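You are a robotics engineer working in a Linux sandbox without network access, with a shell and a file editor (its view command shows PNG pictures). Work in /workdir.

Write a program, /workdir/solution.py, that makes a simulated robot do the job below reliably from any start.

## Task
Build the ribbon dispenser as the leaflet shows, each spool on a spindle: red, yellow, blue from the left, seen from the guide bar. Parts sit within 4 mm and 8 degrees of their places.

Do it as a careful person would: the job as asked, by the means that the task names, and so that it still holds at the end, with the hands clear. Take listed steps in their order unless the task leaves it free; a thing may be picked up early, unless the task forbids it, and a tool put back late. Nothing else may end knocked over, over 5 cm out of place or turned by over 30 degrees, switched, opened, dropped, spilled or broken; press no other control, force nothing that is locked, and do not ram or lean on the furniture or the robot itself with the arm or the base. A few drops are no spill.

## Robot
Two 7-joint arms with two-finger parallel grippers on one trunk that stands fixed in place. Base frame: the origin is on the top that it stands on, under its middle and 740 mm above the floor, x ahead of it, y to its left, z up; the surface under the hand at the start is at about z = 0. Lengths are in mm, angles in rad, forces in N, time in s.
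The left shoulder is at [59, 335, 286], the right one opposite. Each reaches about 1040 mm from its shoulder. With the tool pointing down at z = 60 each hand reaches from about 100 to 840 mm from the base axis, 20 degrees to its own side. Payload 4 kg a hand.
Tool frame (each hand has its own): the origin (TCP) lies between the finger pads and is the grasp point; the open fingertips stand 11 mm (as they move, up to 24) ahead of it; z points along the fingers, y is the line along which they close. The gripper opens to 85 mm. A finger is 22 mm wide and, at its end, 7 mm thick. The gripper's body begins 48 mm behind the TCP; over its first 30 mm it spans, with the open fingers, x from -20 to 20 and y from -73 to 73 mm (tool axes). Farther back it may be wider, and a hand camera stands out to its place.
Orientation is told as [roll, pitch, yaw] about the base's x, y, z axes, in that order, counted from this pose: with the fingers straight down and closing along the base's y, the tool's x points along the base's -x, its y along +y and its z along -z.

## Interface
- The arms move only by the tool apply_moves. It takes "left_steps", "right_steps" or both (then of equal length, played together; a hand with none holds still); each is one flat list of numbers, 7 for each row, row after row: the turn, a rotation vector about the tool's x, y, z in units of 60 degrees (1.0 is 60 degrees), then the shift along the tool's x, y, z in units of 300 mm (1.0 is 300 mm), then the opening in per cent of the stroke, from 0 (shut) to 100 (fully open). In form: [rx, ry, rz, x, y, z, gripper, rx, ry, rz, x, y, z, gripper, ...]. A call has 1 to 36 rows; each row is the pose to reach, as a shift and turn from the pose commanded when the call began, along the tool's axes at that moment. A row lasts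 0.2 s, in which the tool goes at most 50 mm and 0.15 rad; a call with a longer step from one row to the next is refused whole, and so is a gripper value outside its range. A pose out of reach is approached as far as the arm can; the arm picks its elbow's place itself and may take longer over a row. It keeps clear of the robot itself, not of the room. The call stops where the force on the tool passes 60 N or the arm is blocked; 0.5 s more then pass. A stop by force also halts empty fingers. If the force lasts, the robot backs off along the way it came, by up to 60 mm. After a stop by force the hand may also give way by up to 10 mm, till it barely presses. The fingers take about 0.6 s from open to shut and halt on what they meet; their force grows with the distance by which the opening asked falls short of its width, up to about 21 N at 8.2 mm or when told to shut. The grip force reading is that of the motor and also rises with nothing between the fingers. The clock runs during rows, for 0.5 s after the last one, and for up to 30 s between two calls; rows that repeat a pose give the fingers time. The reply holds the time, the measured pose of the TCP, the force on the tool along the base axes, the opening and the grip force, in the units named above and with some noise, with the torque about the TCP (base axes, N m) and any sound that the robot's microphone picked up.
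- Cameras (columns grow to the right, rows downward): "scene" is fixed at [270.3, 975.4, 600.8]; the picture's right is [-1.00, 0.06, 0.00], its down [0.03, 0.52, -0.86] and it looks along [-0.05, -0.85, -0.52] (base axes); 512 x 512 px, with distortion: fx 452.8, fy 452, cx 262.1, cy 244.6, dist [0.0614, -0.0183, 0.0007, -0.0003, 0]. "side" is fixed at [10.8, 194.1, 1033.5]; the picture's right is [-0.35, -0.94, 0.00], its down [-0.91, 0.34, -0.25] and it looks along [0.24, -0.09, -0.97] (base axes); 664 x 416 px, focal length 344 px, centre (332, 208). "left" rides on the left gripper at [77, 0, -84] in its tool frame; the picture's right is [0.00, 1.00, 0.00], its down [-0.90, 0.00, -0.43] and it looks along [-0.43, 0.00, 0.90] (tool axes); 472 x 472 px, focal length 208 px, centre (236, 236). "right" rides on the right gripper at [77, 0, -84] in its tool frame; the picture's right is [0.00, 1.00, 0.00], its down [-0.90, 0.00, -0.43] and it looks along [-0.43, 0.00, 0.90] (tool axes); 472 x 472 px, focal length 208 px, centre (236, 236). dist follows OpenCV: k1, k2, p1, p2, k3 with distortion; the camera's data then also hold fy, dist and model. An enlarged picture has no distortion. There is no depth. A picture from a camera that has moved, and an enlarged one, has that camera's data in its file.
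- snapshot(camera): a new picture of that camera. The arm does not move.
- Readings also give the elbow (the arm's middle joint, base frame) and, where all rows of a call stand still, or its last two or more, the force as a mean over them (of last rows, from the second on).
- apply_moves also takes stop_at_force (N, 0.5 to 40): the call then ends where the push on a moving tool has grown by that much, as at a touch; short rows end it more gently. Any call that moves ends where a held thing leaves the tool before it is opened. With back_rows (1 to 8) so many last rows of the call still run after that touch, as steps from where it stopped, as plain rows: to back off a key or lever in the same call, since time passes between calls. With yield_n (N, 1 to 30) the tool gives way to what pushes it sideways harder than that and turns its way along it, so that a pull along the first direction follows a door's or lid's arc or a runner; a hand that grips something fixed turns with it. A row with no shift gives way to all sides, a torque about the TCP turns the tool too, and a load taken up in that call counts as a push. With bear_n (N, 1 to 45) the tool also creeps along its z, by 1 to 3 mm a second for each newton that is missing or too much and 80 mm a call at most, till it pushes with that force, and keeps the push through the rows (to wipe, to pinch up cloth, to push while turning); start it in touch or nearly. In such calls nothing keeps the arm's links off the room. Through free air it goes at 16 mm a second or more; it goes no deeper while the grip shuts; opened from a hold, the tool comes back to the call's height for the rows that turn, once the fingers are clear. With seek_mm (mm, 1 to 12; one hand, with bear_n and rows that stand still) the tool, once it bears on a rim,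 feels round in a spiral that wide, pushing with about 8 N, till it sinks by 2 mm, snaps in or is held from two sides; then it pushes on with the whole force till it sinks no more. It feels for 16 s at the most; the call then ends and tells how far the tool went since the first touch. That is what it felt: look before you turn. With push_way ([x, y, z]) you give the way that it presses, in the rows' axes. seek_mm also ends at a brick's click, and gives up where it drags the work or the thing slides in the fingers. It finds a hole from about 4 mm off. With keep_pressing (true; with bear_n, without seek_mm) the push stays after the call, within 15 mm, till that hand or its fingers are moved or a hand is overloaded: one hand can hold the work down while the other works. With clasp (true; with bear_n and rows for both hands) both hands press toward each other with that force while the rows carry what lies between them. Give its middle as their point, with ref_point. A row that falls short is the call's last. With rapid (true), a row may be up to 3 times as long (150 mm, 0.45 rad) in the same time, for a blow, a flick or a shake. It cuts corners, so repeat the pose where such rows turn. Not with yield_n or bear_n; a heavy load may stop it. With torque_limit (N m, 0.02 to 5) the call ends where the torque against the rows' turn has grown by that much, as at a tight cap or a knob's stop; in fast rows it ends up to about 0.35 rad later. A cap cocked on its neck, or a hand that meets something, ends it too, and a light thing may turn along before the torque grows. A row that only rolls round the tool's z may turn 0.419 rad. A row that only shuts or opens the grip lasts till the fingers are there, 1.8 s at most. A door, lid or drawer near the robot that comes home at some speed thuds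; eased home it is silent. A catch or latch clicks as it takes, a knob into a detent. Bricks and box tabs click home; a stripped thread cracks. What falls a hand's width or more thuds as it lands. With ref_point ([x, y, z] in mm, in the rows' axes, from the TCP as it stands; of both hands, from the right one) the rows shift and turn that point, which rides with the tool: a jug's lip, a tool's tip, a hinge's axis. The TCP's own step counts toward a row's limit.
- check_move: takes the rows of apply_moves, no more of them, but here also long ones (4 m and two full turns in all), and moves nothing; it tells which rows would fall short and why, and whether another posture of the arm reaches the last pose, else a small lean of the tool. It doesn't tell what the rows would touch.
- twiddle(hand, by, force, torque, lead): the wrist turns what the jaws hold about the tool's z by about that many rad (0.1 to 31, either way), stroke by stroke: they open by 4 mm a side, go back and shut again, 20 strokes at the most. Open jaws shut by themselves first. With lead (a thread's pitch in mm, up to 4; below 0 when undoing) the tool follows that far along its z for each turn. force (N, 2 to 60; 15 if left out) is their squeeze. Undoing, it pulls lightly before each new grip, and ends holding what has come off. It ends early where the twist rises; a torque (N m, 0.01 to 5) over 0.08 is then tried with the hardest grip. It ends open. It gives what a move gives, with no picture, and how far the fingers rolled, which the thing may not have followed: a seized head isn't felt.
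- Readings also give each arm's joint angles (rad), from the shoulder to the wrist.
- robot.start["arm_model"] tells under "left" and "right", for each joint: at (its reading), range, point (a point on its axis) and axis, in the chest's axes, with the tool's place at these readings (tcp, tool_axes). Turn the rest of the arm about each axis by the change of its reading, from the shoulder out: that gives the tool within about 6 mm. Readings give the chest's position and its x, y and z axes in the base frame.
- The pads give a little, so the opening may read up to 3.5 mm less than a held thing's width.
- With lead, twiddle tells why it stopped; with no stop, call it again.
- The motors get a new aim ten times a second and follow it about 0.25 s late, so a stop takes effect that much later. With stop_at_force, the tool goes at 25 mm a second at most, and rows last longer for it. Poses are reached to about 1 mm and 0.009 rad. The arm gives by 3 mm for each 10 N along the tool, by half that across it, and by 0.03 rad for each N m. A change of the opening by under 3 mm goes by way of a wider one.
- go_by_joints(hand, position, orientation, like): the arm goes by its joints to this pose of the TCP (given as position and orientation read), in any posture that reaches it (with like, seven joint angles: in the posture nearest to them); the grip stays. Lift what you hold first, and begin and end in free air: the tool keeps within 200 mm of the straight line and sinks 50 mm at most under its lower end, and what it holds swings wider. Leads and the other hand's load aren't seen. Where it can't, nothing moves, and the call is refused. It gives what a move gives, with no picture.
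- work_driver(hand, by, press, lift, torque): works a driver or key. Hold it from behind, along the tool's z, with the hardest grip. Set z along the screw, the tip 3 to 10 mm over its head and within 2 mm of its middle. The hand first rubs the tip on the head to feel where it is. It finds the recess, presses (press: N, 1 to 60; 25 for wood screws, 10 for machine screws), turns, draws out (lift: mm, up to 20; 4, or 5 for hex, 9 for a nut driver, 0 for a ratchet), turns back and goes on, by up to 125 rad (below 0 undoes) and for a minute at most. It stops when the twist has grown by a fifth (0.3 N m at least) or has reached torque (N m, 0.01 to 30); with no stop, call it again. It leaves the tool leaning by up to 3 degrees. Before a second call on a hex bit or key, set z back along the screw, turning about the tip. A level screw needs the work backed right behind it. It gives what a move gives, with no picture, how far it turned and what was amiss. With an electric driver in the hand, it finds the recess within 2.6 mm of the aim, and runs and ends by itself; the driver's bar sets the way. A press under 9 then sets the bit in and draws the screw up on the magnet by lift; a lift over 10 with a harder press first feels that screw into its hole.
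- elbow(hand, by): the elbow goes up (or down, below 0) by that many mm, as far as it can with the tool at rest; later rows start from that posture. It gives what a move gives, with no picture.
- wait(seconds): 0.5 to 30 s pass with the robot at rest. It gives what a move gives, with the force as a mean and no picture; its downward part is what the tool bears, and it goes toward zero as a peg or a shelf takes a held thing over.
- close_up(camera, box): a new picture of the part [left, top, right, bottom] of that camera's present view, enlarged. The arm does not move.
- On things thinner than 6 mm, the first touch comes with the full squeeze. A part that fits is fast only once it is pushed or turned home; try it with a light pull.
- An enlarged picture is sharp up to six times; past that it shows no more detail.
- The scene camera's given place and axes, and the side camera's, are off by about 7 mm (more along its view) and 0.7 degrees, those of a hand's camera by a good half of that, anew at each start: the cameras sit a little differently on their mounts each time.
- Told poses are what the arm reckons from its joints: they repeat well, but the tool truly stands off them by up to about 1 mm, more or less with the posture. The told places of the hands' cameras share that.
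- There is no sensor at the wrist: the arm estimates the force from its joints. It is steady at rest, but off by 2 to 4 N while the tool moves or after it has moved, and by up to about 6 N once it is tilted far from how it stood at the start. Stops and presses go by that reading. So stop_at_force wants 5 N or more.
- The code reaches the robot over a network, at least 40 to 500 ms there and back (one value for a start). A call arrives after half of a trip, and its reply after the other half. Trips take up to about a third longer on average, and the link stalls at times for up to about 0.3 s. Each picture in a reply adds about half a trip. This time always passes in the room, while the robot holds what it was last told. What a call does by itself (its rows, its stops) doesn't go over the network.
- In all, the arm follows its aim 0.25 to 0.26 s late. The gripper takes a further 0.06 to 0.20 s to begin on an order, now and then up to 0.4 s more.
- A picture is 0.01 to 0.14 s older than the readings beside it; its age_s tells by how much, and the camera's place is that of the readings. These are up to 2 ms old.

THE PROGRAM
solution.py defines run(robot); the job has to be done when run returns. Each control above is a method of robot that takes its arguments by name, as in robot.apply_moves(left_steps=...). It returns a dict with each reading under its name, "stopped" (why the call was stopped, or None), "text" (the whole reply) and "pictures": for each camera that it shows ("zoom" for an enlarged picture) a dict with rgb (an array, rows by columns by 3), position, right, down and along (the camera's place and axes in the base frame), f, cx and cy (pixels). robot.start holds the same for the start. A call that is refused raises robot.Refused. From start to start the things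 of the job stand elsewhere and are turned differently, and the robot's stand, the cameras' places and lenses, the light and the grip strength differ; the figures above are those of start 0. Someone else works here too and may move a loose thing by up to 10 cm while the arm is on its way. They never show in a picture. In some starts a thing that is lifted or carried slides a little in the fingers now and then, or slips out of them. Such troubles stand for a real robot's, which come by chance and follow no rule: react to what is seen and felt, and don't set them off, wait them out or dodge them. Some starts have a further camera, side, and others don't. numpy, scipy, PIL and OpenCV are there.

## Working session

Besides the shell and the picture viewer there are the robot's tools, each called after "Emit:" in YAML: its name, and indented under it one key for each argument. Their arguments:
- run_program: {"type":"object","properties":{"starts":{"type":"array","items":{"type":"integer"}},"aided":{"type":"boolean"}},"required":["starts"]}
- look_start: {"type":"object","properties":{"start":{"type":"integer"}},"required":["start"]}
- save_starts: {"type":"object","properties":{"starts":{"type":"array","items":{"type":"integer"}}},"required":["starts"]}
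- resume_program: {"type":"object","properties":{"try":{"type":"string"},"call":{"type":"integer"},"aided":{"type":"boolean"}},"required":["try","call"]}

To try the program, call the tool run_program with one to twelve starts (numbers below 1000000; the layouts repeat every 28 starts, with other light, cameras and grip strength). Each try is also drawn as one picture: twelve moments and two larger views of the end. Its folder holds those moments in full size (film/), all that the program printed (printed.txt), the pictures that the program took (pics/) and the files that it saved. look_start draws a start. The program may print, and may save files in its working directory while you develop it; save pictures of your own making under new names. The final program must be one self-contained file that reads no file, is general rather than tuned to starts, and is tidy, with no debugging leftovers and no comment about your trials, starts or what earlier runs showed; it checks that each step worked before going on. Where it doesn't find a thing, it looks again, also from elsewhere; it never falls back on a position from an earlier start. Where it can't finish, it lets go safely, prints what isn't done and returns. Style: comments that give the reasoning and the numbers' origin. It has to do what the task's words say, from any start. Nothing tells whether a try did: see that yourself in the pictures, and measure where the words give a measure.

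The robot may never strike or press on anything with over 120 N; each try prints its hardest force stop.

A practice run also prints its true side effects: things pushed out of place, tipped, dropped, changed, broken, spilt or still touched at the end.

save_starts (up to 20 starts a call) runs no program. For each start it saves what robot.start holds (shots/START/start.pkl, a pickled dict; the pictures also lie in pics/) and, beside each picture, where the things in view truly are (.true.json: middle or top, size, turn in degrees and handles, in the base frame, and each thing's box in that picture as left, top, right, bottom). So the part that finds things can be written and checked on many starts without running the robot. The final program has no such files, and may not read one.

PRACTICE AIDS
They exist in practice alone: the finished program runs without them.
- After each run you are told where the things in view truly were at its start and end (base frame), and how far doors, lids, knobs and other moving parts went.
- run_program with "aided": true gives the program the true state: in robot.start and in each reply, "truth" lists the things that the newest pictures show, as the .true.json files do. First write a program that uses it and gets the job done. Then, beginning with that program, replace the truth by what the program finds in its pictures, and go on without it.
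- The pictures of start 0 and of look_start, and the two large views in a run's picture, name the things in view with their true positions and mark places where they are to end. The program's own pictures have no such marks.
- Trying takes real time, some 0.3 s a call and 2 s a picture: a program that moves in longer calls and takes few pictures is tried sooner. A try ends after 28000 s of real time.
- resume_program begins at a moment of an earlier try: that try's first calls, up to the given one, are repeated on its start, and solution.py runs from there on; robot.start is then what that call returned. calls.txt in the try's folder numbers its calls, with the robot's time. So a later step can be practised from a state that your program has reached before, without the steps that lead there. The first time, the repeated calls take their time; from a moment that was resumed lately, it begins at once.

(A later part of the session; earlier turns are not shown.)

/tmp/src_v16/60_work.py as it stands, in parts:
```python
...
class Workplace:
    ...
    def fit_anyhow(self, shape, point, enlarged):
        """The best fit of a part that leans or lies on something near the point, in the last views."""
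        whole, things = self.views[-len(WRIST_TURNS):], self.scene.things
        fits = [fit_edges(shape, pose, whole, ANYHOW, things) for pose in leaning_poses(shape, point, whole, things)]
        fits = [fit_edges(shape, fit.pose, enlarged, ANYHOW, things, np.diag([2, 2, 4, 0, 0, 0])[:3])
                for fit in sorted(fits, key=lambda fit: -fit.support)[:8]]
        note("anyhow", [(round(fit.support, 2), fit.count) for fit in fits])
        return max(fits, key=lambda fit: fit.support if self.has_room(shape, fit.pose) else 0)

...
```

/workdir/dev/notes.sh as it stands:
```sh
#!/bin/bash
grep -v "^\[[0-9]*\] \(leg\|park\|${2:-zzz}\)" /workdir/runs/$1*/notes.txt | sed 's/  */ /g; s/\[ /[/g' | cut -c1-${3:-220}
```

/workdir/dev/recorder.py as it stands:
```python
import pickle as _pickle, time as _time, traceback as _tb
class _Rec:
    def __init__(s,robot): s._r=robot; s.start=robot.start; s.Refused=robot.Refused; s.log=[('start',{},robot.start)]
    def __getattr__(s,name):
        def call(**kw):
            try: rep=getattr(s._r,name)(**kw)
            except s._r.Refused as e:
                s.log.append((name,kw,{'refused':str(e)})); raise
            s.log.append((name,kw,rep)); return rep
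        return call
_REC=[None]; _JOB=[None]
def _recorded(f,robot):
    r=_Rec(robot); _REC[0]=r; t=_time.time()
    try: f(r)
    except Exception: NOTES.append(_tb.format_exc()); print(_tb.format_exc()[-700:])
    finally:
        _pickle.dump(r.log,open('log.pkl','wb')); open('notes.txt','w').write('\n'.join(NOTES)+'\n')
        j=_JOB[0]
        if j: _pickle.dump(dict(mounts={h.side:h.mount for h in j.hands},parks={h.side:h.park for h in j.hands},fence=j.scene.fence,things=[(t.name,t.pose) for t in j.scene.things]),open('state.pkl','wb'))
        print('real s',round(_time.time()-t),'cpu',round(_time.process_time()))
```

View /workdir/runs/016_start0/film.png

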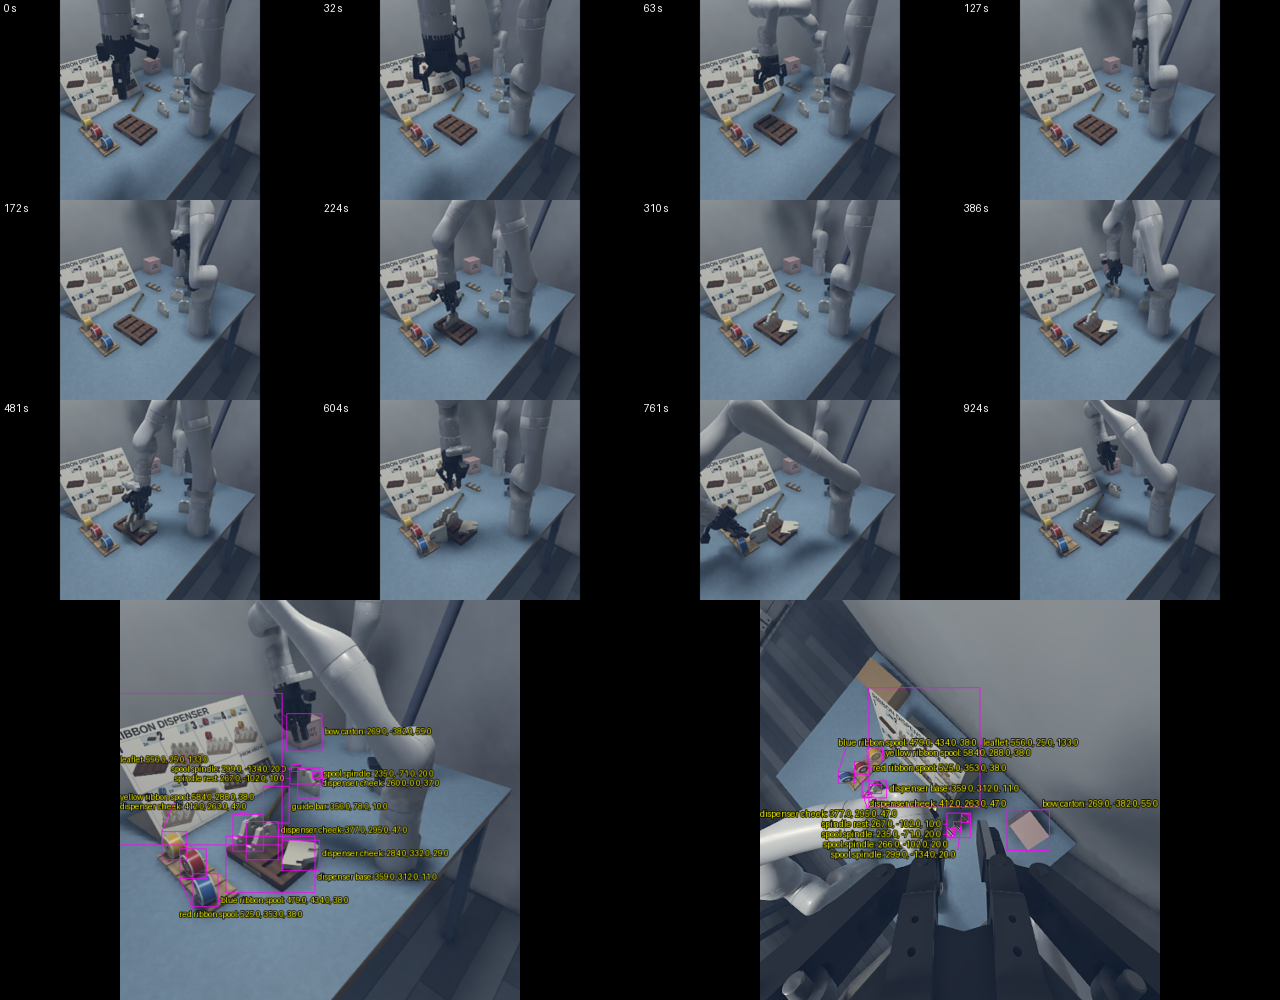

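```bash
cd /workdir; sed -i 's/note("anyhow", \[(round(fit.support, 2), fit.count) for fit in fits\])/note("anyhow", np.array([fit.support for fit in fits]), fits[0].count)/' src/60_work.py; sed -n '300,342p' runs/016_start0/notes.txt | grep -v "load free" | sed 's/  */ /g; s/\[ /[/g' | cut -c1-170 | tail -32; echo; bash dev/notes.sh 016_start13 'load\|width\|find\|review\|calib\|measure base\|measure cheek' 250 | sed 's/np.float64//g' | tail -62 | cut -c1-200
```

```text
[388] load cheek 0.86 296 [-1.8 -0.12 -0.06 3.04 -36.07 -0.16]
[389] measure base 0.95 835 [0.07 -0.23 0.16 -0.25 -0.23 -0.01]
[392] load cheek 0.95 190 [-3.23 -0.52 -0.39 9.46 -68.12 -0.64]
[392] TROUBLE the cheek has slid in the fingers
[395] leg left [0.11 0.04 0. 2.24 0.11 0.79 -1.01] 0.02 None
[397] load cheek 0.86 287 [-0.73 -0.05 0.04 0.11 -12.38 1.16]
[398] measure base 0.94 833 [0.29 0.12 -0.12 0.33 -0.3 -0.84]
[399] TROUBLE coming down: stopped in row 7 (left hand): the force on the tool changed by as much as was asked; the commanded pose now lies on the row's line, as far alon
[401] leg left [0.12 0.03 0. 2.25 0.12 0.79 -1.04] 0.02 None
[403] load cheek 0.86 270 [-1.6 0.01 -0.41 1.21 -35.83 -0.13]
[404] measure base 0.94 831 [0.15 0.03 0.06 -0.81 -1.1 0.1 ]
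[405] TROUBLE coming down: stopped in row 6 (left hand): the force on the tool changed by as much as was asked; the commanded pose now lies on the row's line, as far alon
[407] leg left [0.16 0.02 0. 2.27 0.17 0.76 -1.11] 0.03 None
[409] load cheek 0.84 268 [-1.67 0.05 -0.34 -3.38 -35.75 4.72]
[410] measure base 0.94 846 [-0.11 0.28 0.01 2.37 -0.49 -0.4 ]
[411] TROUBLE coming down: stopped in row 7 (left hand): the force on the tool changed by as much as was asked; the commanded pose now lies on the row's line, as far alon
[413] leg left [0.2 0.01 0. 2.29 0.23 0.75 -1.2 ] 0.04 None
[415] load cheek 0.87 276 [-1.79 0. -0.5 -0.35 -40.39 1.42]
[416] measure base 0.93 767 [-0. -0.24 -0.04 -1.28 0.45 0.34]
[417] TROUBLE coming down: stopped in row 6 (left hand): the force on the tool changed by as much as was asked; the commanded pose now lies on the row's line, as far alon
[419] leg left [0.25 0. 0. 2.31 0.3 0.73 -1.3 ] 0.07 None
[421] load cheek 0.88 268 [-1.82 -0.03 -0.66 0.6 -42.42 -0.43]
[422] measure base 0.96 768 [-0.34 -0.01 -0.02 1.09 0.4 0.2 ]
[423] TROUBLE coming down: stopped in row 6 (left hand): the force on the tool changed by as much as was asked; the commanded pose now lies on the row's line, as far alon
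[425] leg left [0.3 -0.12 0. 2.17 0.29 0.99 -1.29] 0.02 None
[426] leg left [-1.04 0.2 -1.48 2.3 0.64 0.83 -1.7 ] 0.09 None
[428] load cheek 0.81 291 [-1.53 -0.02 -0.62 0.42 -36.85 -0.75]
[429] measure base 0.92 790 [0.03 0.24 -0.04 0.4 0.28 1.18]
[430] TROUBLE coming down: stopped in row 6 (left hand): the force on the tool changed by as much as was asked; the commanded pose now lies on the row's line, as far alon
[432] leg left [-0.52 -0.03 0. 1.53 -0. 1.64 -1.57] 0.11 None
[433] leg left [-0.86 0.66 -1.79 2.32 0.99 1.3 -2.29] 1.68 refused: it found no way there; nothing moved
[433] TROUBLE the left arm on its way: refused: it found no way there; nothing moved

[528] stick 0.96 49 5.65
[533] set down yellow spool True [190. 0. 28.] 6.22
[542] measure yellow spool 0.97 1095 [0.66 -1.36 -0.5 1.55 -1.53 2.91]
[542] take yellow spool right 0.37 0.01 0.
[545] measure yellow spool 0.97 1028 [0.27 0.67 0.32 -0.8 0.79 -0.62]
[547] measure yellow spool 0.97 974 [-0.06 -0.19 -0.1 -0.21 0.21 0.09]
[548] stick 0.56 131 4.16
[549] stick 0.93 90 6.29
[554] set down yellow spool True [190. -0. 28.] 5.8
[556] CHAOS yellow spool [189.57 -0.27 152.22] [0. -0. 0. -0. -0. 0.]
[559] TROUBLE lining up: the yellow spool has left the fingers
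[568] locate yellow spool [((1.09, 0.86, 369), [192.0, -1.0, 28.0]), ((1.09, 0.85, 363), [192.0, -1.0, 28.0]), ((1.09, 0.85, 364), [192.0, -1.0, 28.0]), ((1.09, 0.85, 362), [192.0, -1.0, 28.0])]
[577] verify yellow spool 0.87 1943 [191.25 -0.47 27.46] [-0.38 0.65 -0.47 1.49 -1.63 -9.67]
[577] take yellow spool right 0.38 0.13 0.
[580] measure yellow spool 0.97 1086 [0.03 0.14 0.21 -2.59 2.83 0.96]
[582] measure yellow spool 0.96 1035 [0.1 0.06 0.14 -1.38 1.51 0.53]
[583] stick 0. 0 0.
[584] stick 0. 0 0.
[584] TROUBLE the spindle is not where it should be
[593] locate spindle [((0.9, 0.62, 16), [258.0, 81.0, 21.0]), ((0.9, 0.62, 16), [258.0, 81.0, 21.0]), ((0.9, 0.62, 16), [258.0, 81.0, 21.0]), ((0.9, 0.62, 16), [258.0, 81.0, 21.0])]
[602] verify spindle 0.24 112 [257.03 77.13 21.58] [-0.97 -3.66 0.09 0.04 0.02 0. ]
[602] anyhow [((0.37), 366), ((0.3), 181), ((0.36), 309), ((0.37), 367), ((0.37), 364), ((0.36), 362), ((0.38), 367), ((0.37), 360)]
[602] verify free 0.38 367 [271.86 53.01 25.44] [0.01 0.81 -0.58]
[611] verify spindle 0.78 195 [185.41 -5.41 27.29] [-5.98 -5.14 -0.51 0.32 -0.35 3.34]
[611] anyhow [((0.42), 211), ((0.42), 269), ((0.43), 226), ((0.36), 260), ((0.55), 220), ((0.45), 261), ((0.43), 211), ((0.67), 181)]
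[611] verify free 0.42 211 [191.33 -15.22 16.31] [-0.31 -0.59 0.74]
[620] locate spindle [((0.84, 0.51, 129), [-93.0, -178.0, 6.0]), ((0.84, 0.51, 129), [-93.0, -178.0, 6.0]), ((0.87, 0.46, 179), [-93.0, -246.0, 6.0]), ((0.84, 0.49, 45), [260.0, 132.0, 21.0])]
[629] verify spindle 0.25 475 [-93.89 -174.99 4.87] [-0.88 3.09 -1.13 0.02 0. 11.73]
[629] anyhow [(0.0, 0), (0.0, 0), ((0.41), 153), ((0.51), 133), (0.0, 0), (0.0, 0), (0.0, 0), (0.0, 0)]
[629] verify free 0.51 133 [-68.32 -163.79 159.65] [-0.81 -0.52 0.28]
[638] verify spindle 0.3 466 [-93.66 -247.56 5.13] [-0.8 -1.21 -0.82 0.29 -0. 4.23]
[638] anyhow [((0.31), 159), (0.0, 0), (0.0, 0), (0.0, 0), (0.0, 0), (0.0, 0), (0.0, 0), (0.0, 0)]
[638] verify free 0.31 159 [-61.31 -224.96 140.62] [-0.39 -0.81 -0.44]
[647] locate spindle [((0.92, 0.43, 333), [-94.0, -150.0, 6.0]), ((0.92, 0.42, 334), [-94.0, -150.0, 6.0]), ((0.9, 0.42, 370), [-93.0, -313.0, 6.0]), ((0.9, 0.41, 370), [-93.0, -313.0, 6.0])]
[659] verify spindle 0.34 482 [-94.76 -155.5 3.75] [-0.82 -5.78 -1.78 0.06 -0. 0.63]
[659] anyhow [(0.0, 0), (0.0, 0), (0.0, 0), (0.0, 0), (0.0, 0), (0.0, 0), (0.0, 0), (0.0, 0)]
[659] verify free 0. 0 [-92.23 -145.12 152.87] [0.25 -0.6 -0.76]
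[668] verify spindle 0.17 397 [-94.24 -316.79 5.04] [-0.84 -3.44 -0.66 -0.03 0. -43.47]
[668] anyhow [((0.13), 445), ((0.1), 501), ((0.06), 447), ((0.11), 404), ((0.04), 392), ((0.09), 470), ((0.1), 357), ((0.03), 355)]
[668] verify free 0.13 445 [-102.2 -287.7 43.62] [-0.4 0.65 0.64]
[674] locate spindle [((0.91, 0.42, 609), [-94.0, -306.0, 5.0]), ((0.91, 0.42, 607), [-94.0, -306.0, 5.0]), ((0.92, 0.4, 487), [-94.0, -34.0, 5.0]), ((0.94, 0.37, 537), [-94.0, -124.0, 5.0])]
[683] verify spindle 0.23 481 [-94.7 -32.65 3.78] [-0.56 1.69 -1.59 -0.13 -0. -0.33]
[683] anyhow [((0.22), 313), ((0.14), 257), ((0.12), 483), ((0.11), 419), ((0.11), 512), ((0.16), 438), ((0.22), 255), ((0.14), 362)]
[683] verify free 0.22 313 [-80.43 -39.8 104.31] [-0.29 -0.57 -0.77]
[692] verify spindle 0.29 467 [-94.98 -125.33 2.93] [-0.87 -1.11 -2.29 0.03 0. 1.33]
[692] anyhow [(0.0, 0), (0.0, 0), (0.0, 0), (0.0, 0), ((0.31), 159), (0.0, 0), (0.0, 0), (0.0, 0)]
[692] verify free 0.31 159 [-67.41 -145.41 158.59] [0.62 -0.7 -0.36]
[698] locate spindle [((0.95, 0.39, 761), [-94.0, -146.0, 5.0]), ((0.95, 0.38, 761), [-94.0, -146.0, 5.0]), ((0.92, 0.4, 483), [-94.0, -371.0, 5.0]), ((0.92, 0.4, 483), [-94.0, -371.0, 5.0])]
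[707] verify spindle 0.31 324 [-94.14 -374.46 5.07] [0.24 -3.93 -0.29 -0.27 0. 12.31]
[707] anyhow [((0.21), 344), ((0.18), 361), ((0.08), 416), ((0.14), 346), ((0.08), 410), ((0.05), 369), ((0.05), 405), ((0.03), 415)]
[707] verify free 0.18 361 [-92.84 -351.3 9.35] [-0.31 -0.79 -0.53]
[714] locate spindle [((0.94, 0.38, 916), [-94.0, -144.0, 5.0]), ((0.94, 0.38, 914), [-94.0, -142.0, 5.0]), ((0.94, 0.38, 875), [-94.0, -125.0, 5.0]), ((0.94, 0.37, 877), [-94.0, -124.0, 5.0])]
[721] locate spindle [((0.94, 0.38, 916), [-94.0, -144.0, 5.0]), ((0.94, 0.38, 914), [-94.0, -142.0, 5.0]), ((0.94, 0.38, 875), [-94.0, -125.0, 5.0]), ((0.94, 0.37, 877), [-94.0, -124.0, 5.0])]
[728] locate spindle [((0.8, 0.67, 215), [612.0, -324.0, 22.0]), ((0.8, 0.67, 215), [612.0, -324.0, 22.0]), ((0.92, 0.47, 179), [655.0, -473.0, 6.0]), ((0.92, 0.46, 179), [655.0, -473.0, 6.0])]
[737] verify spindle 0.27 415 [605.63 -326.64 21.55] [-6.65 -2.19 0.01 -0.24 0.21 0.99]
[737] anyhow [((0.34), 613), ((0.34), 616), ((0.31), 617), ((0.25), 656), ((0.34), 667), ((0.29), 655), ((0.28), 653), ((0.23), 645)]
[737] verify free 0.34 613 [612.48 -304.38 85.62] [0.03 0.92 -0.39]
[746] verify spindle 0.13 461 [652.61 -472.67 5.72] [-2.62 0.43 -0.13 -0. 0.04 -6.06]
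[746] anyhow [((0.0), 27), (0.0, 0), (0.0, 0), (0.0, 0), (0.0, 0), (0.0, 0), (0.0, 0), (0.0, 0)]
[746] verify free 0. 27 [637.73 -450.82 137.59] [-0.15 0.96 -0.23]
[753] locate spindle [((0.94, 0.38, 916), [-94.0, -144.0, 5.0]), ((0.94, 0.38, 914), [-94.0, -142.0, 5.0]), ((0.94, 0.38, 875), [-94.0, -125.0, 5.0]), ((0.94, 0.37, 877), [-94.0, -124.0, 5.0])]
[753] END the spindle is nowhere to be seen
```

```bash
cd /workdir; ls; wc -l src/*.py; cat dev/build.py; cat dev/chaos.py
```

```text
__pycache__
dev
pics
runs
shots
solution.py
src
start0
    11 src/05_dev.py
    84 src/10_geom.py
   345 src/20_shapes.py
   217 src/30_view.py
   171 src/35_find.py
   118 src/40_arm.py
   171 src/50_hand.py
   180 src/55_scene.py
   196 src/58_grasp.py
   362 src/60_work.py
   469 src/70_job.py
  2324 total
import glob,sys
src=''.join(open(f).read() for f in sorted(glob.glob('/workdir/src/*.py')))
if len(sys.argv)>1:
    src+='\n'+open('/workdir/dev/recorder.py').read()
    if sys.argv[1]!='-': src+='\n'+open(sys.argv[1]).read()
    src+='\n_run=run\ndef run(robot):\n    _recorded(_run,robot)\n'
open('/workdir/solution.py','w').write(src)
# practice only: open the fingers at random moments to get fallen parts
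import time as _t, pickle as _p
_rng=np.random.default_rng(int(_t.time()*1000)%2**31); _SNAP=[]; _DROPS=[0]
P_DROP,MOST_DROPS=0.45,6
_follow,_swing,_take,_verify=Hand.follow,Hand.swing,Handler.take,Workplace.verify
Hand.doom=None
def _chaos(hand):
    if hand.load is None or hand.doom is None: return None
    hand.doom-=1
    if hand.doom>=0: return None
    hand.doom=None; _DROPS[0]+=1
    a=hand.aim; held=hand.held()[0]; low=apply(held.pose,held.shape.corners)[:,2].min()
    tw=np.r_[_rng.normal(0,8,2),15,_rng.uniform(-0.2,0.2,3)]*(low>100 and np.hypot(*a[:2,3])>200)
    note('CHAOS',held.name,held.middle,tw)
    _follow(hand,[nudged(a,tw*k/3) for k in (1,2,3)])
    _follow(hand,[nudged(a,tw*k/3) for k in (3,2,1,0,0)],hand.width+10)
    return _follow(hand,[a]*3,0)
def _f(hand,poses,opening=None,**o): return _chaos(hand) or _follow(hand,poses,opening,**o)
def _s(hand,posture): return _chaos(hand) or _swing(hand,posture)
def _tk(self,plan):
    plan.hand.doom=int(_rng.integers(1,5)) if _rng.random()<P_DROP and _DROPS[0]<MOST_DROPS else None
    return _take(self,plan)
def _v(self,thing,pose):
    before=[(t.name,t.pose,t.shape.pieces if t.name=='base' else None) for t in self.scene.things]
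    r=_verify(self,thing,pose)
    _SNAP.append(dict(index=len(_REC[0].log),things=before,name=thing.name,pose=pose,ok=r,after=thing.pose)); _p.dump(_SNAP,open('snaps.pkl','wb'))
    return r
Hand.follow,Hand.swing,Handler.take,Workplace.verify=_f,_s,_tk,_v
```

```bash
cd /workdir; cat src/70_job.py
```

```text
# ----------------------------------------------------------------------------------------------
# Taking, carrying and letting go.
# ----------------------------------------------------------------------------------------------

BASE_DOUBT = (3, 3, 1, 0.004, 0.004, 0.03)
TOUCH, BUMP = 8.0, 12.0     # force stops (N), clear of the 2 to 4 N that the reading is off in motion
CENTRED = 1.6               # a spindle this far off its spool's middle still fits between the cheeks


def spindle_offset(spool):
    return (inverse(spool.pose) @ spool.riders[0].pose)[0, 3]


class Handler(Workplace):
    def descend(self, hand, path, target, look, **options):
        """Come in along the path to its last corner before target(), with a look at each corner."""
        for corner in path[::-1]:
            goal = shift(*corner) @ target()
            self.step(hand, goal, "coming down", step=20, rest=2, stop_at_force=BUMP, **options)
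            hand.way_out.append(goal)
            look()

    def leave(self, hand, path):
        hand.way_out = [shift(*corner) @ hand.aim for corner in path[::-1]]
        self.withdraw(hand)

    def check_spindle(self, hand, spool, seen):
        """Measure the spindle in the spool; `seen` is the spool with its pose in the base frame."""
        spindle = spool.riders[0]
        offset = self.stick_out(hand, seen, 5)
        offset = self.stick_out(hand, seen, 18) if offset is None else offset
        if offset is None:
            spindle.pose = seen.pose
            raise self.lose(spindle)
        spindle.pose = spool.pose @ shift(offset)
        return offset

    def take(self, plan):
        _, hand, part, grasp, way = plan
        note("take", part.name, hand.side, plan.cost, slant_of(way.at) / DEG, grasp.cost)
        tool = inverse(part.pose) @ way.at
        hand.failures[grasp] += 0.5         # unless this gets to its end
        self.go(hand, way.empty_posture)
        self.descend(hand, way.empty, lambda: part.pose @ tool, lambda: self.sight(hand, part),
                     opening=grasp.opening)
        if grasp.plain and part.riders and abs(spindle_offset(part) - self.check_spindle(hand, part, part)) > 1:
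            raise Trouble(f"the spindle has shifted in the {part.name}")
        at = part.pose @ tool
        self.step(hand, at, f"reaching round the {part.name}", stop_at_force=BUMP)
        hand.grip(0)
        note("width", hand.width, twist_between(at, hand.pose))
        if abs(hand.width - grasp.width) > 4:       # the pads give by up to 3.5 mm
            hand.grip(grasp.opening)
            raise self.lose(part)
        hand.failures[grasp] -= 0.5
        self.take_out(part)
        part.pose = at @ inverse(grasp.tool)        # the same place, in the frame that the grasp means
        part.move_to(inverse(hand.pose) @ part.pose)
        hand.load, hand.grasp = part, copy.copy(grasp)
        self.leave(hand, way.loaded)

    def sight_both(self, hand, anchor):
        """Load and anchor from one place: the camera's errors then cancel between them."""
        before = hand.load.pose
        if not self.measure_load(hand, known=len(hand.way_out) > 1):
            hand.grasp.plain = False        # so it will be set down and taken anew
            raise Trouble(f"the {hand.load.name} does not sit in the fingers as it should")
        moved, turned = apart(before, hand.load.pose)
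        if moved > 3 or turned > 3 * DEG:
            raise Trouble(f"the {hand.load.name} has slid in the fingers")
        if anchor is not None:
            self.sight(hand, anchor, BASE_DOUBT)

    def bring(self, hand, anchor, way):
        """Carry the load to just before the way's end. Returns that end in the anchor's frame."""
        seat = inverse(anchor.pose) @ way.at @ hand.load.pose
        self.go(hand, way.loaded_posture)
        self.descend(hand, way.loaded, lambda: anchor.pose @ seat @ inverse(hand.load.pose),
                     lambda: self.sight_both(hand, anchor))
        return seat

    def let_go(self, hand, way):
        part = hand.give_up_load()
        self.put_in(part)
        hand.grip(hand.grasp.release)
        self.leave(hand, way.empty)

    def spots(self, part, level):
        """Poses in which the part can be left: on its rest, or on the bare table, 25 mm from others."""
        if level == 0:
            yield from self.rest_seats(part)
        stance = STANCES[part.shape][level]
        x, y, _ = apply(stance, part.shape.corners).max(0) + 25
        ground = np.mgrid[-x:x:9j, -y:y:9j, 0:1].reshape(3, -1).T
        places = np.mgrid[-140:211:70, -420:421:70].reshape(2, -1).T
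        for place, yaw in itertools.product(sorted(places, key=np.linalg.norm), np.arange(8) * np.pi / 4):
            pose = on_table(*MIDDLE[:2] + place, yaw)
            points = apply(pose, ground)
            if all(thing.distance(points + 5 * UP).min() > 0 for thing in self.others(part)) and self.bare(points):
                yield pose @ stance

    def set_down(self, hand, way, seen):
        """Leave the load at the way's end. It may hang lower than is known, so touch has the last word."""
        note("set down", hand.load.name, seen, (way.at @ hand.load.pose)[:3, 3], slant_of(way.at) / DEG)
        spot, part = way.at @ hand.load.pose, hand.load
        self.go(hand, way.loaded_posture)
        hand.way_out = [hand.aim]
        if seen:
            self.sight_both(hand, None)
        goal = spot @ inverse(part.pose)
        self.step(hand, shift(*way.loaded[-1]) @ goal, "lining up")
        for corner in [*way.loaded[-2::-1], -0.7 * UP]:
            if hand.move(shift(*corner) @ goal, step=10, stop_at_force=TOUCH):
                break
        if hand.dropped():
            raise Trouble(f"the {part.name} has left the fingers")
        self.let_go(hand, way)
        if not (seen and self.measure(hand, part)):
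            raise self.lose(part)

    def miss(self, hand, anchor, seat):
        """By how much the load is off its seat, along the anchor's axes."""
        return (inverse(anchor.pose) @ hand.pose @ hand.load.pose)[:3, 3] - seat[:3, 3]

    def lower(self, hand, seat):
        """Lower the load into its seat in the base, from where it is still free of the rim.

        The clearances are a few tenths of a mm, so where it lands on the rim the hand feels round.
        """
        goal = self.base.pose @ seat @ inverse(hand.load.pose)
        self.step(hand, shift(z=hand.aim[2, 3] - goal[2, 3]) @ goal, "lining up", rest=1)
        why = hand.move(shift(z=-0.7) @ goal, step=5, stop_at_force=TOUCH)
        note("lower", why, self.miss(hand, self.base, seat), hand.force)
        if not hand.dropped() and self.miss(hand, self.base, seat)[2] > 2.5:
            self.measure_load(hand, known=True)     # it may be down already, having slid on the way
        if not hand.dropped() and self.miss(hand, self.base, seat)[2] > 2.5:
            why = hand.follow([hand.aim] * 2, bear_n=10, seek_mm=3, push_way=(-hand.aim[2, :3]).tolist())
            hand.aim = hand.pose
            hand.way_out.append(shift(z=hand.way_out[-1][2, 3] - hand.aim[2, 3]) @ hand.aim)
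            note("seek", why, self.miss(hand, self.base, seat), hand.force)
        if hand.dropped() or self.miss(hand, self.base, seat)[2] > 2.5:
            raise Trouble(f"the {hand.load.name} does not go into its place")

    def thread(self, hand, spool, seat, way):
        """Put the spindle so far into the spool that its weight is in the bore, and let go.

        The spool slides on its rails at a touch, most of all where the spindle lifts it. So the
        spindle goes in a little low, in short stages, with a look at the spool after each.
        """
        start, low = spool.pose, 0.2
        out = start[:3, 0] * np.sign(start[:3, 0] @ way.loaded[0])
        home = start @ frame(seat[:3, :3]) @ inverse(hand.load.pose)

        def pushed():
            return (start[:3, 3] - spool.pose[:3, 3]) @ out

        def to_go():
            return (hand.held()[0].pose[:3, 3] - spool.pose[:3, 3]) @ out

        self.step(hand, shift(*40 * out - low * UP) @ home, "lining up", rest=1)
        while to_go() > 14:
            before = pushed()
            goal = shift(*(max(to_go() - 9.5, 12) - before) * out - low * UP) @ home
            self.step(hand, goal, "threading", step=3, stop_at_force=TOUCH, rest=2)
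            if not self.measure(hand, spool, BASE_DOUBT, 10):
                raise self.lose(spool)
            note("thread", to_go(), pushed(), self.miss(hand, spool, np.eye(4)), hand.force)
            if pushed() > 8:
                raise Trouble(f"the spindle does not go into the {spool.name}")
            low += 0.3 * (pushed() - before > 3)
        spool.riders = [hand.give_up_load()]
        self.put_in(spool.riders[0])
        hand.grip(hand.grasp.release)
        self.step(hand, shift(*(END_HOLD + 3) * out) @ hand.aim, "drawing back", step=10)
        self.push_home(hand, spool, frame(seat[:3, :3]) @ hand.grasp.tool)

    def push_home(self, hand, spool, tool):
        """Push the loose spindle to the middle with shut fingers; `tool` would hold it there."""
        side = np.sign(tool[0, 3])
        hand.grip(0)
        for _ in range(3):
            self.step(hand, spool.pose @ shift(END_HOLD * side) @ tool, "pushing the spindle home",
                      step=3, stop_at_force=TOUCH, rest=2)
            if not self.measure(hand, spool, BASE_DOUBT, 6):
                raise self.lose(spool)
            if self.check_spindle(hand, spool, spool) * side < 1:
                break
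        self.withdraw(hand)


# ----------------------------------------------------------------------------------------------
# The job, in the leaflet's order: four cheeks, the red, yellow and blue spool, the guide bar.
# What to do next follows from where the things are, so after a mishap it simply goes on.
# ----------------------------------------------------------------------------------------------

CHEEK_SEATS = [shift(x, 0, SLOT_FLOOR) for x in SLOT_X]
SEATS = {**{SPOOLS[colour]: shift(x, AXLE_Y, AXLE_Z - BORE_PLAY) for colour, x in BAY_X.items()},
         BAR: shift(0, BAR_Y, BAR_Z)}
# The bar is let go 7 mm deep in the notches, tipped forward: so the hind finger clears the spool.
BAR_RELEASE = shift(0, BAR_Y, 49) @ turn(x=8 * DEG) @ shift(z=9.9)
MOST_OFF, MOST_TILT = 3.0, 6 * DEG      # the task's 4 mm and 8 degrees, less the error of measuring
DETOUR, UNREACHABLE = 10.0, 100.0       # costs of a part that has to be set down on the way, or can't go
MOST_ACTIONS = 70                       # 23 do the job if nothing goes wrong

Goal = collections.namedtuple("Goal", "anchor seats how")


def sits_at(part, pose):
    """Whether the part is within the tolerances of this pose, or of one that is the same to it."""
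    off = np.linalg.norm(part.middle - apply(pose, part.shape.middle))
    if part.shape in ROUND:
        tilt = np.arcsin(min(1.0, np.linalg.norm(np.cross(part.pose[:3, 0], pose[:3, 0]))))
    else:
        tilt = min(apart(part.pose, same)[1] for same in same_poses(part.shape, pose))
    return off < MOST_OFF and tilt < MOST_TILT


class Builder(Handler):
    def __init__(self, robot):
        super().__init__(robot)
        self.free_slots = list(CHEEK_SEATS)
        self.upper_parts = []       # the spools and the bar, in the order in which they go in

    def unplaced(self):
        return [part for part in self.upper_parts
                if part not in self.scene.things or not sits_at(part, self.base.pose @ SEATS[part.shape])]

    def take_stock(self):
        """A cheek in its slot counts as a part of the base from then on."""
        for cheek, seat in itertools.product(self.named("cheek"), self.free_slots):
            if sits_at(cheek, self.base.pose @ seat):
                self.take_out(cheek)
                self.base.shape = self.base.shape.joined([(CHEEK, seat)])
                self.free_slots = [free for free in self.free_slots if free is not seat]
        self.sort_riders()

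    def goal(self, shape):
        if shape is CHEEK:
            return Goal(self.base, self.free_slots, PUT)
        if shape is SPINDLE:
            return Goal(self.unplaced()[0], [np.eye(4)], THREAD)
        return Goal(self.base, [BAR_RELEASE if shape is BAR else SEATS[shape]], PUT)

    def hiding_places(self, thing):
        seats = self.free_slots if thing.shape is CHEEK else [SEATS[thing.shape]] if thing.shape in SEATS else []
        return super().hiding_places(thing) + [self.base.pose @ seat for seat in seats]

    def threadings(self, pose):
        """Plans for bringing a spindle into a spool at this pose."""
        return holds(self.scene, self.hands, Thing("spindle", SPINDLE, pose), pose, THREAD)

    def needs_spindle(self, part):
        return part.shape in SPOOLS.values() and not (part.riders and abs(spindle_offset(part)) < CENTRED)

    # ---- planning ----

    def direct_plans(self, parts, goal):
        """(cost, plan, seat) for the parts, shared out over the seats at the least cost in all."""
        targets = [goal.anchor.pose @ seat for seat in goal.seats]
        plans = [best_plans(self.scene, self.hands, part, targets, goal.how) for part in parts]
        costs = np.array([[DETOUR if plan is None else plan.cost for plan in row] for row in plans])
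        pairs = sorted(zip(*linear_sum_assignment(costs)), key=lambda pair: costs[pair])
        return [(costs[row, column], plans[row][column], goal.seats[column]) for row, column in pairs]

    def onward(self, part, level):
        """Hands and grasps that can bring the part on from this stance: to a better one, or to its place."""
        if level:
            return [(hand, grasp) for grasp in GRASPS[part.shape] if grasp.level < level for hand in self.hands]
        anchor, seats, how = self.goal(part.shape)
        return [(plan.hand, plan.grasp) for seat in seats for plan in itertools.islice(
            holds(self.scene, self.hands, part, anchor.pose @ seat, how), 12)]

    def way_to_spot(self, hand, part, grasp, anywhere=False):
        """The way to leave the part where it can be taken up for its next step, or None."""
        onward = None if anywhere or grasp.level is None else self.onward(part, grasp.level)
        if grasp.level is None or onward == []:
            return None
        for spot in itertools.islice(self.spots(part, grasp.level), 150):
            way = best_way(self.scene, hand, part, spot, grasp, PUT)
            if way is not None and (anywhere or (
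                    any(best_way(self.scene, taker, part, spot, hold, TAKE) for taker, hold in onward)
                    and (grasp.level or not self.needs_spindle(part) or any(self.threadings(spot))))):
                return way
        return None

    def choose_front(self):
        """Both long sides of the base are alike, so the front is the one that suits the hands best."""
        def cost_of(parts):
            goal = self.goal(parts[0].shape)
            return sum(cost if plan or any(holds(self.scene, self.hands, parts[0], self.base.pose @ seat, PUT))
                       else UNREACHABLE for cost, plan, seat in self.direct_plans(parts, goal))

        def cost(pose):
            things, self.base.pose = self.scene.things, pose
            total = cost_of(self.named("cheek"))
            self.scene.things = self.others(*self.named("cheek")) + [
                Thing("cheek", CHEEK, pose @ seat) for seat in CHEEK_SEATS]
            total += sum(cost_of([part]) for part in self.upper_parts)
            self.scene.things = things
            note("front", total)
            return total

        self.base.pose = min([self.base.pose @ turn(z=flip) for flip in FLIPS], key=cost)

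    # ---- the actions ----

    def fetch(self):
        """Take the part that is due, so that it can go straight to its place if that is possible."""
        parts = self.named("cheek") if self.free_slots else self.unplaced()[:1]
        if self.needs_spindle(parts[0]):
            spool = parts[0]
            side = np.sign(spindle_offset(spool)) * spool.pose[:3, 0] if spool.riders else np.zeros(3)
            plan = next((plan for plan in self.threadings(spool.pose) if plan.pick.empty[0] @ side >= 0), None)
            if plan is not None and spool.riders:
                return self.centre_spindle(spool, plan)
            if plan is not None:
                threaded = [rider for part in self.upper_parts for rider in part.riders]
                parts = [part for part in self.named("spindle") if part not in threaded]
        if not self.needs_spindle(parts[0]):
            _, plan, seat = self.direct_plans(parts, self.goal(parts[0].shape))[0]
            if plan is not None:
                self.free_slots.sort(key=lambda free: free is not seat)
                return self.take(plan)
        for anywhere, part in itertools.product((False, True), parts):
            for plan in itertools.islice(holds(self.scene, self.hands, part, part.pose, TAKE), 4):
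                if self.way_to_spot(plan.hand, part, plan.grasp, anywhere):
                    return self.take(plan)
        raise Hopeless(f"no hand can bring the {parts[0].name} to its place")

    def centre_spindle(self, spool, plan):
        hand, way = plan.hand, plan.pick
        tool = inverse(spool.pose) @ way.at
        self.go(hand, way.empty_posture)
        self.descend(hand, way.empty, lambda: spool.pose @ tool, lambda: self.sight(hand, spool), opening=0)
        self.push_home(hand, spool, shift(-END_HOLD * np.sign(tool[0, 3])) @ tool)

    def put_aside(self, hand, anywhere=False):
        """Set the load down, to be taken anew. If it hangs too askew for that, go by how it was taken."""
        part = hand.load
        attempts = [(True, anywhere), (True, True)] * self.measure_load(hand, known=False) + [(False, True)]
        for seen, anywhere in dict.fromkeys(attempts):
            if not seen:
                part.move_to(inverse(hand.grasp.tool))
            if way := self.way_to_spot(hand, part, hand.grasp.as_held(part), anywhere):
                return self.set_down(hand, way, seen)
        raise Hopeless(f"there is no place to set the {part.name} down")

    def deliver(self, hand):
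        """Bring the load to its place; if that can't be done as it is held, set it down."""
        part, grasp = hand.load, hand.grasp.as_held(hand.load)
        anchor, seats, how = self.goal(part.shape)
        ways = (best_way(self.scene, hand, part, anchor.pose @ seat, grasp, how) for seat in seats)
        way = next(filter(None, ways), None) if grasp.plain and not self.needs_spindle(part) else None
        if way is None:
            return self.put_aside(hand)
        seat = self.bring(hand, anchor, way)
        if how == THREAD:
            return self.thread(hand, anchor, seat, way)
        if part.riders:
            # The spindle has 0.9 mm of play between the cheeks' ribs, the spool 2 mm between the cheeks.
            offset = self.check_spindle(hand, part, hand.held()[0])
            if self.needs_spindle(part):
                raise Trouble(f"the spindle has shifted in the {part.name}")
            seat = seat @ shift(-np.clip(offset, -1.2, 1.2))
        self.lower(hand, seat)
        self.let_go(hand, way)
        self.confirm(hand, part, seat if part.shape is CHEEK else SEATS[part.shape])

    def confirm(self, hand, part, seat):
        """Look whether the part that was let go shows in its seat."""
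        hand.move(hand.aim, rest=1)
        part.move_to(min(same_poses(part.shape, self.base.pose @ seat), key=lambda pose: apart(pose, part.pose)[1]))
        self.base.riders.append(part)
        view = hand.look(np.vstack([part.bounds(8), self.base.bounds()]))
        self.measure(hand, self.base, BASE_DOUBT, view=view)
        fit = fit_edges(part.shape, part.pose, [view], (0.5, 0.5, 0.2, 0.01, 0.01, 0.01), self.others(part))
        note("seated", part.name, round(fit.support, 2), fit.count, twist_between(part.pose, fit.pose) * (1, 1, 1, 1e3, 1e3, 1e3))
        if fit.support < 0.75:
            raise self.lose(part)
        hand.failures.clear()
        hand.other.failures.clear()

    def inspect(self):
        """Measure every part from three sides, with the hand clear of the dispenser."""
        views = self.look_down_on(self.base.middle, 220, self.base)
        fit = fit_edges(self.base.shape, self.base.pose, views, BASE_DOUBT, self.others(self.base), slide_twists(5, 0.04))
        note("inspect base", round(fit.support, 2), fit.count)
        if fit.support < GOOD_SUPPORT:
            raise self.lose(self.base)
        self.base.move_to(fit.pose)
        cheeks = [Thing("cheek", CHEEK, self.base.pose @ seat) for seat in CHEEK_SEATS]
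        parts = [Thing("base", BASE, self.base.pose), *cheeks, *self.upper_parts]
        for part in parts[1:]:
            pose = part.pose
            fit = fit_edges(part.shape, pose, views, (1.5, 1.5, 1.5, 0.03, 0.03, 0.03),
                            [other for other in parts if other is not part], [(0, 0, 6, 0, 0, 0)])
            part.move_to(fit.pose)
            note("inspect", part.name, round(fit.support, 2), fit.count, twist_between(pose, fit.pose) * (1, 1, 1, 1e3, 1e3, 1e3))
            if part in cheeks and not (fit.support > GOOD_SUPPORT and sits_at(part, pose)):
                raise Hopeless("a cheek does not sit right in its slot")
            if fit.support < GOOD_SUPPORT:
                raise self.lose(part)

    def recover(self):
        for hand in self.hands:
            if hand.dropped():
                self.missing.append(hand.give_up_load())
                hand.grip(hand.grasp.release)
            self.withdraw(hand)

    def act(self):
        """Do what comes next. Returns whether the dispenser is finished."""
        self.recover()
        if self.missing:
            self.look_again()
        self.take_stock()
        if self.holder():
            self.deliver(self.holder())
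        elif self.free_slots or self.unplaced():
            self.fetch()
        else:
            self.inspect()
            return not self.unplaced()
        return False

    def build(self):
        self.survey()
        self.upper_parts = [self.named(name)[0] for name in [*(f"{colour} spool" for colour in BAY_X), "bar"]]
        self.choose_front()
        for _ in range(MOST_ACTIONS):
            try:
                if self.act():
                    return
            except Trouble as trouble:
                note("TROUBLE", trouble)
                print(f"Trouble: {trouble}.")
        raise Hopeless("too much went wrong")

    def wind_up(self):
        """Get the hands out from between the things, and leave a load on something firm."""
        with contextlib.suppress(Trouble, Hopeless):
            self.recover()
            if hand := self.holder():
                self.put_aside(hand, anywhere=True)
        if hand := self.holder():
            above = hand.aim
            hand.move(shift(z=-above[2, 3]) @ above, stop_at_force=TOUCH)
            hand.give_up_load()
            hand.grip(hand.grasp.release)
            hand.move(above)

    def not_done(self):
        if not self.upper_parts:
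            return "nothing is built"
        names = [f"{len(self.free_slots)} of the cheeks"] * bool(self.free_slots)
        names += [f"the {part.name}" for part in self.unplaced()]
        return "not in place: " + (", ".join(names) or "nothing that was seen")


def run(robot):
    builder = Builder(robot)
    try:
        builder.build()
        print("The dispenser is built.")
    except (Trouble, Hopeless) as trouble:
        note("END", trouble)
        builder.wind_up()
        print(f"Not finished, as {trouble}; {builder.not_done()}.")
```

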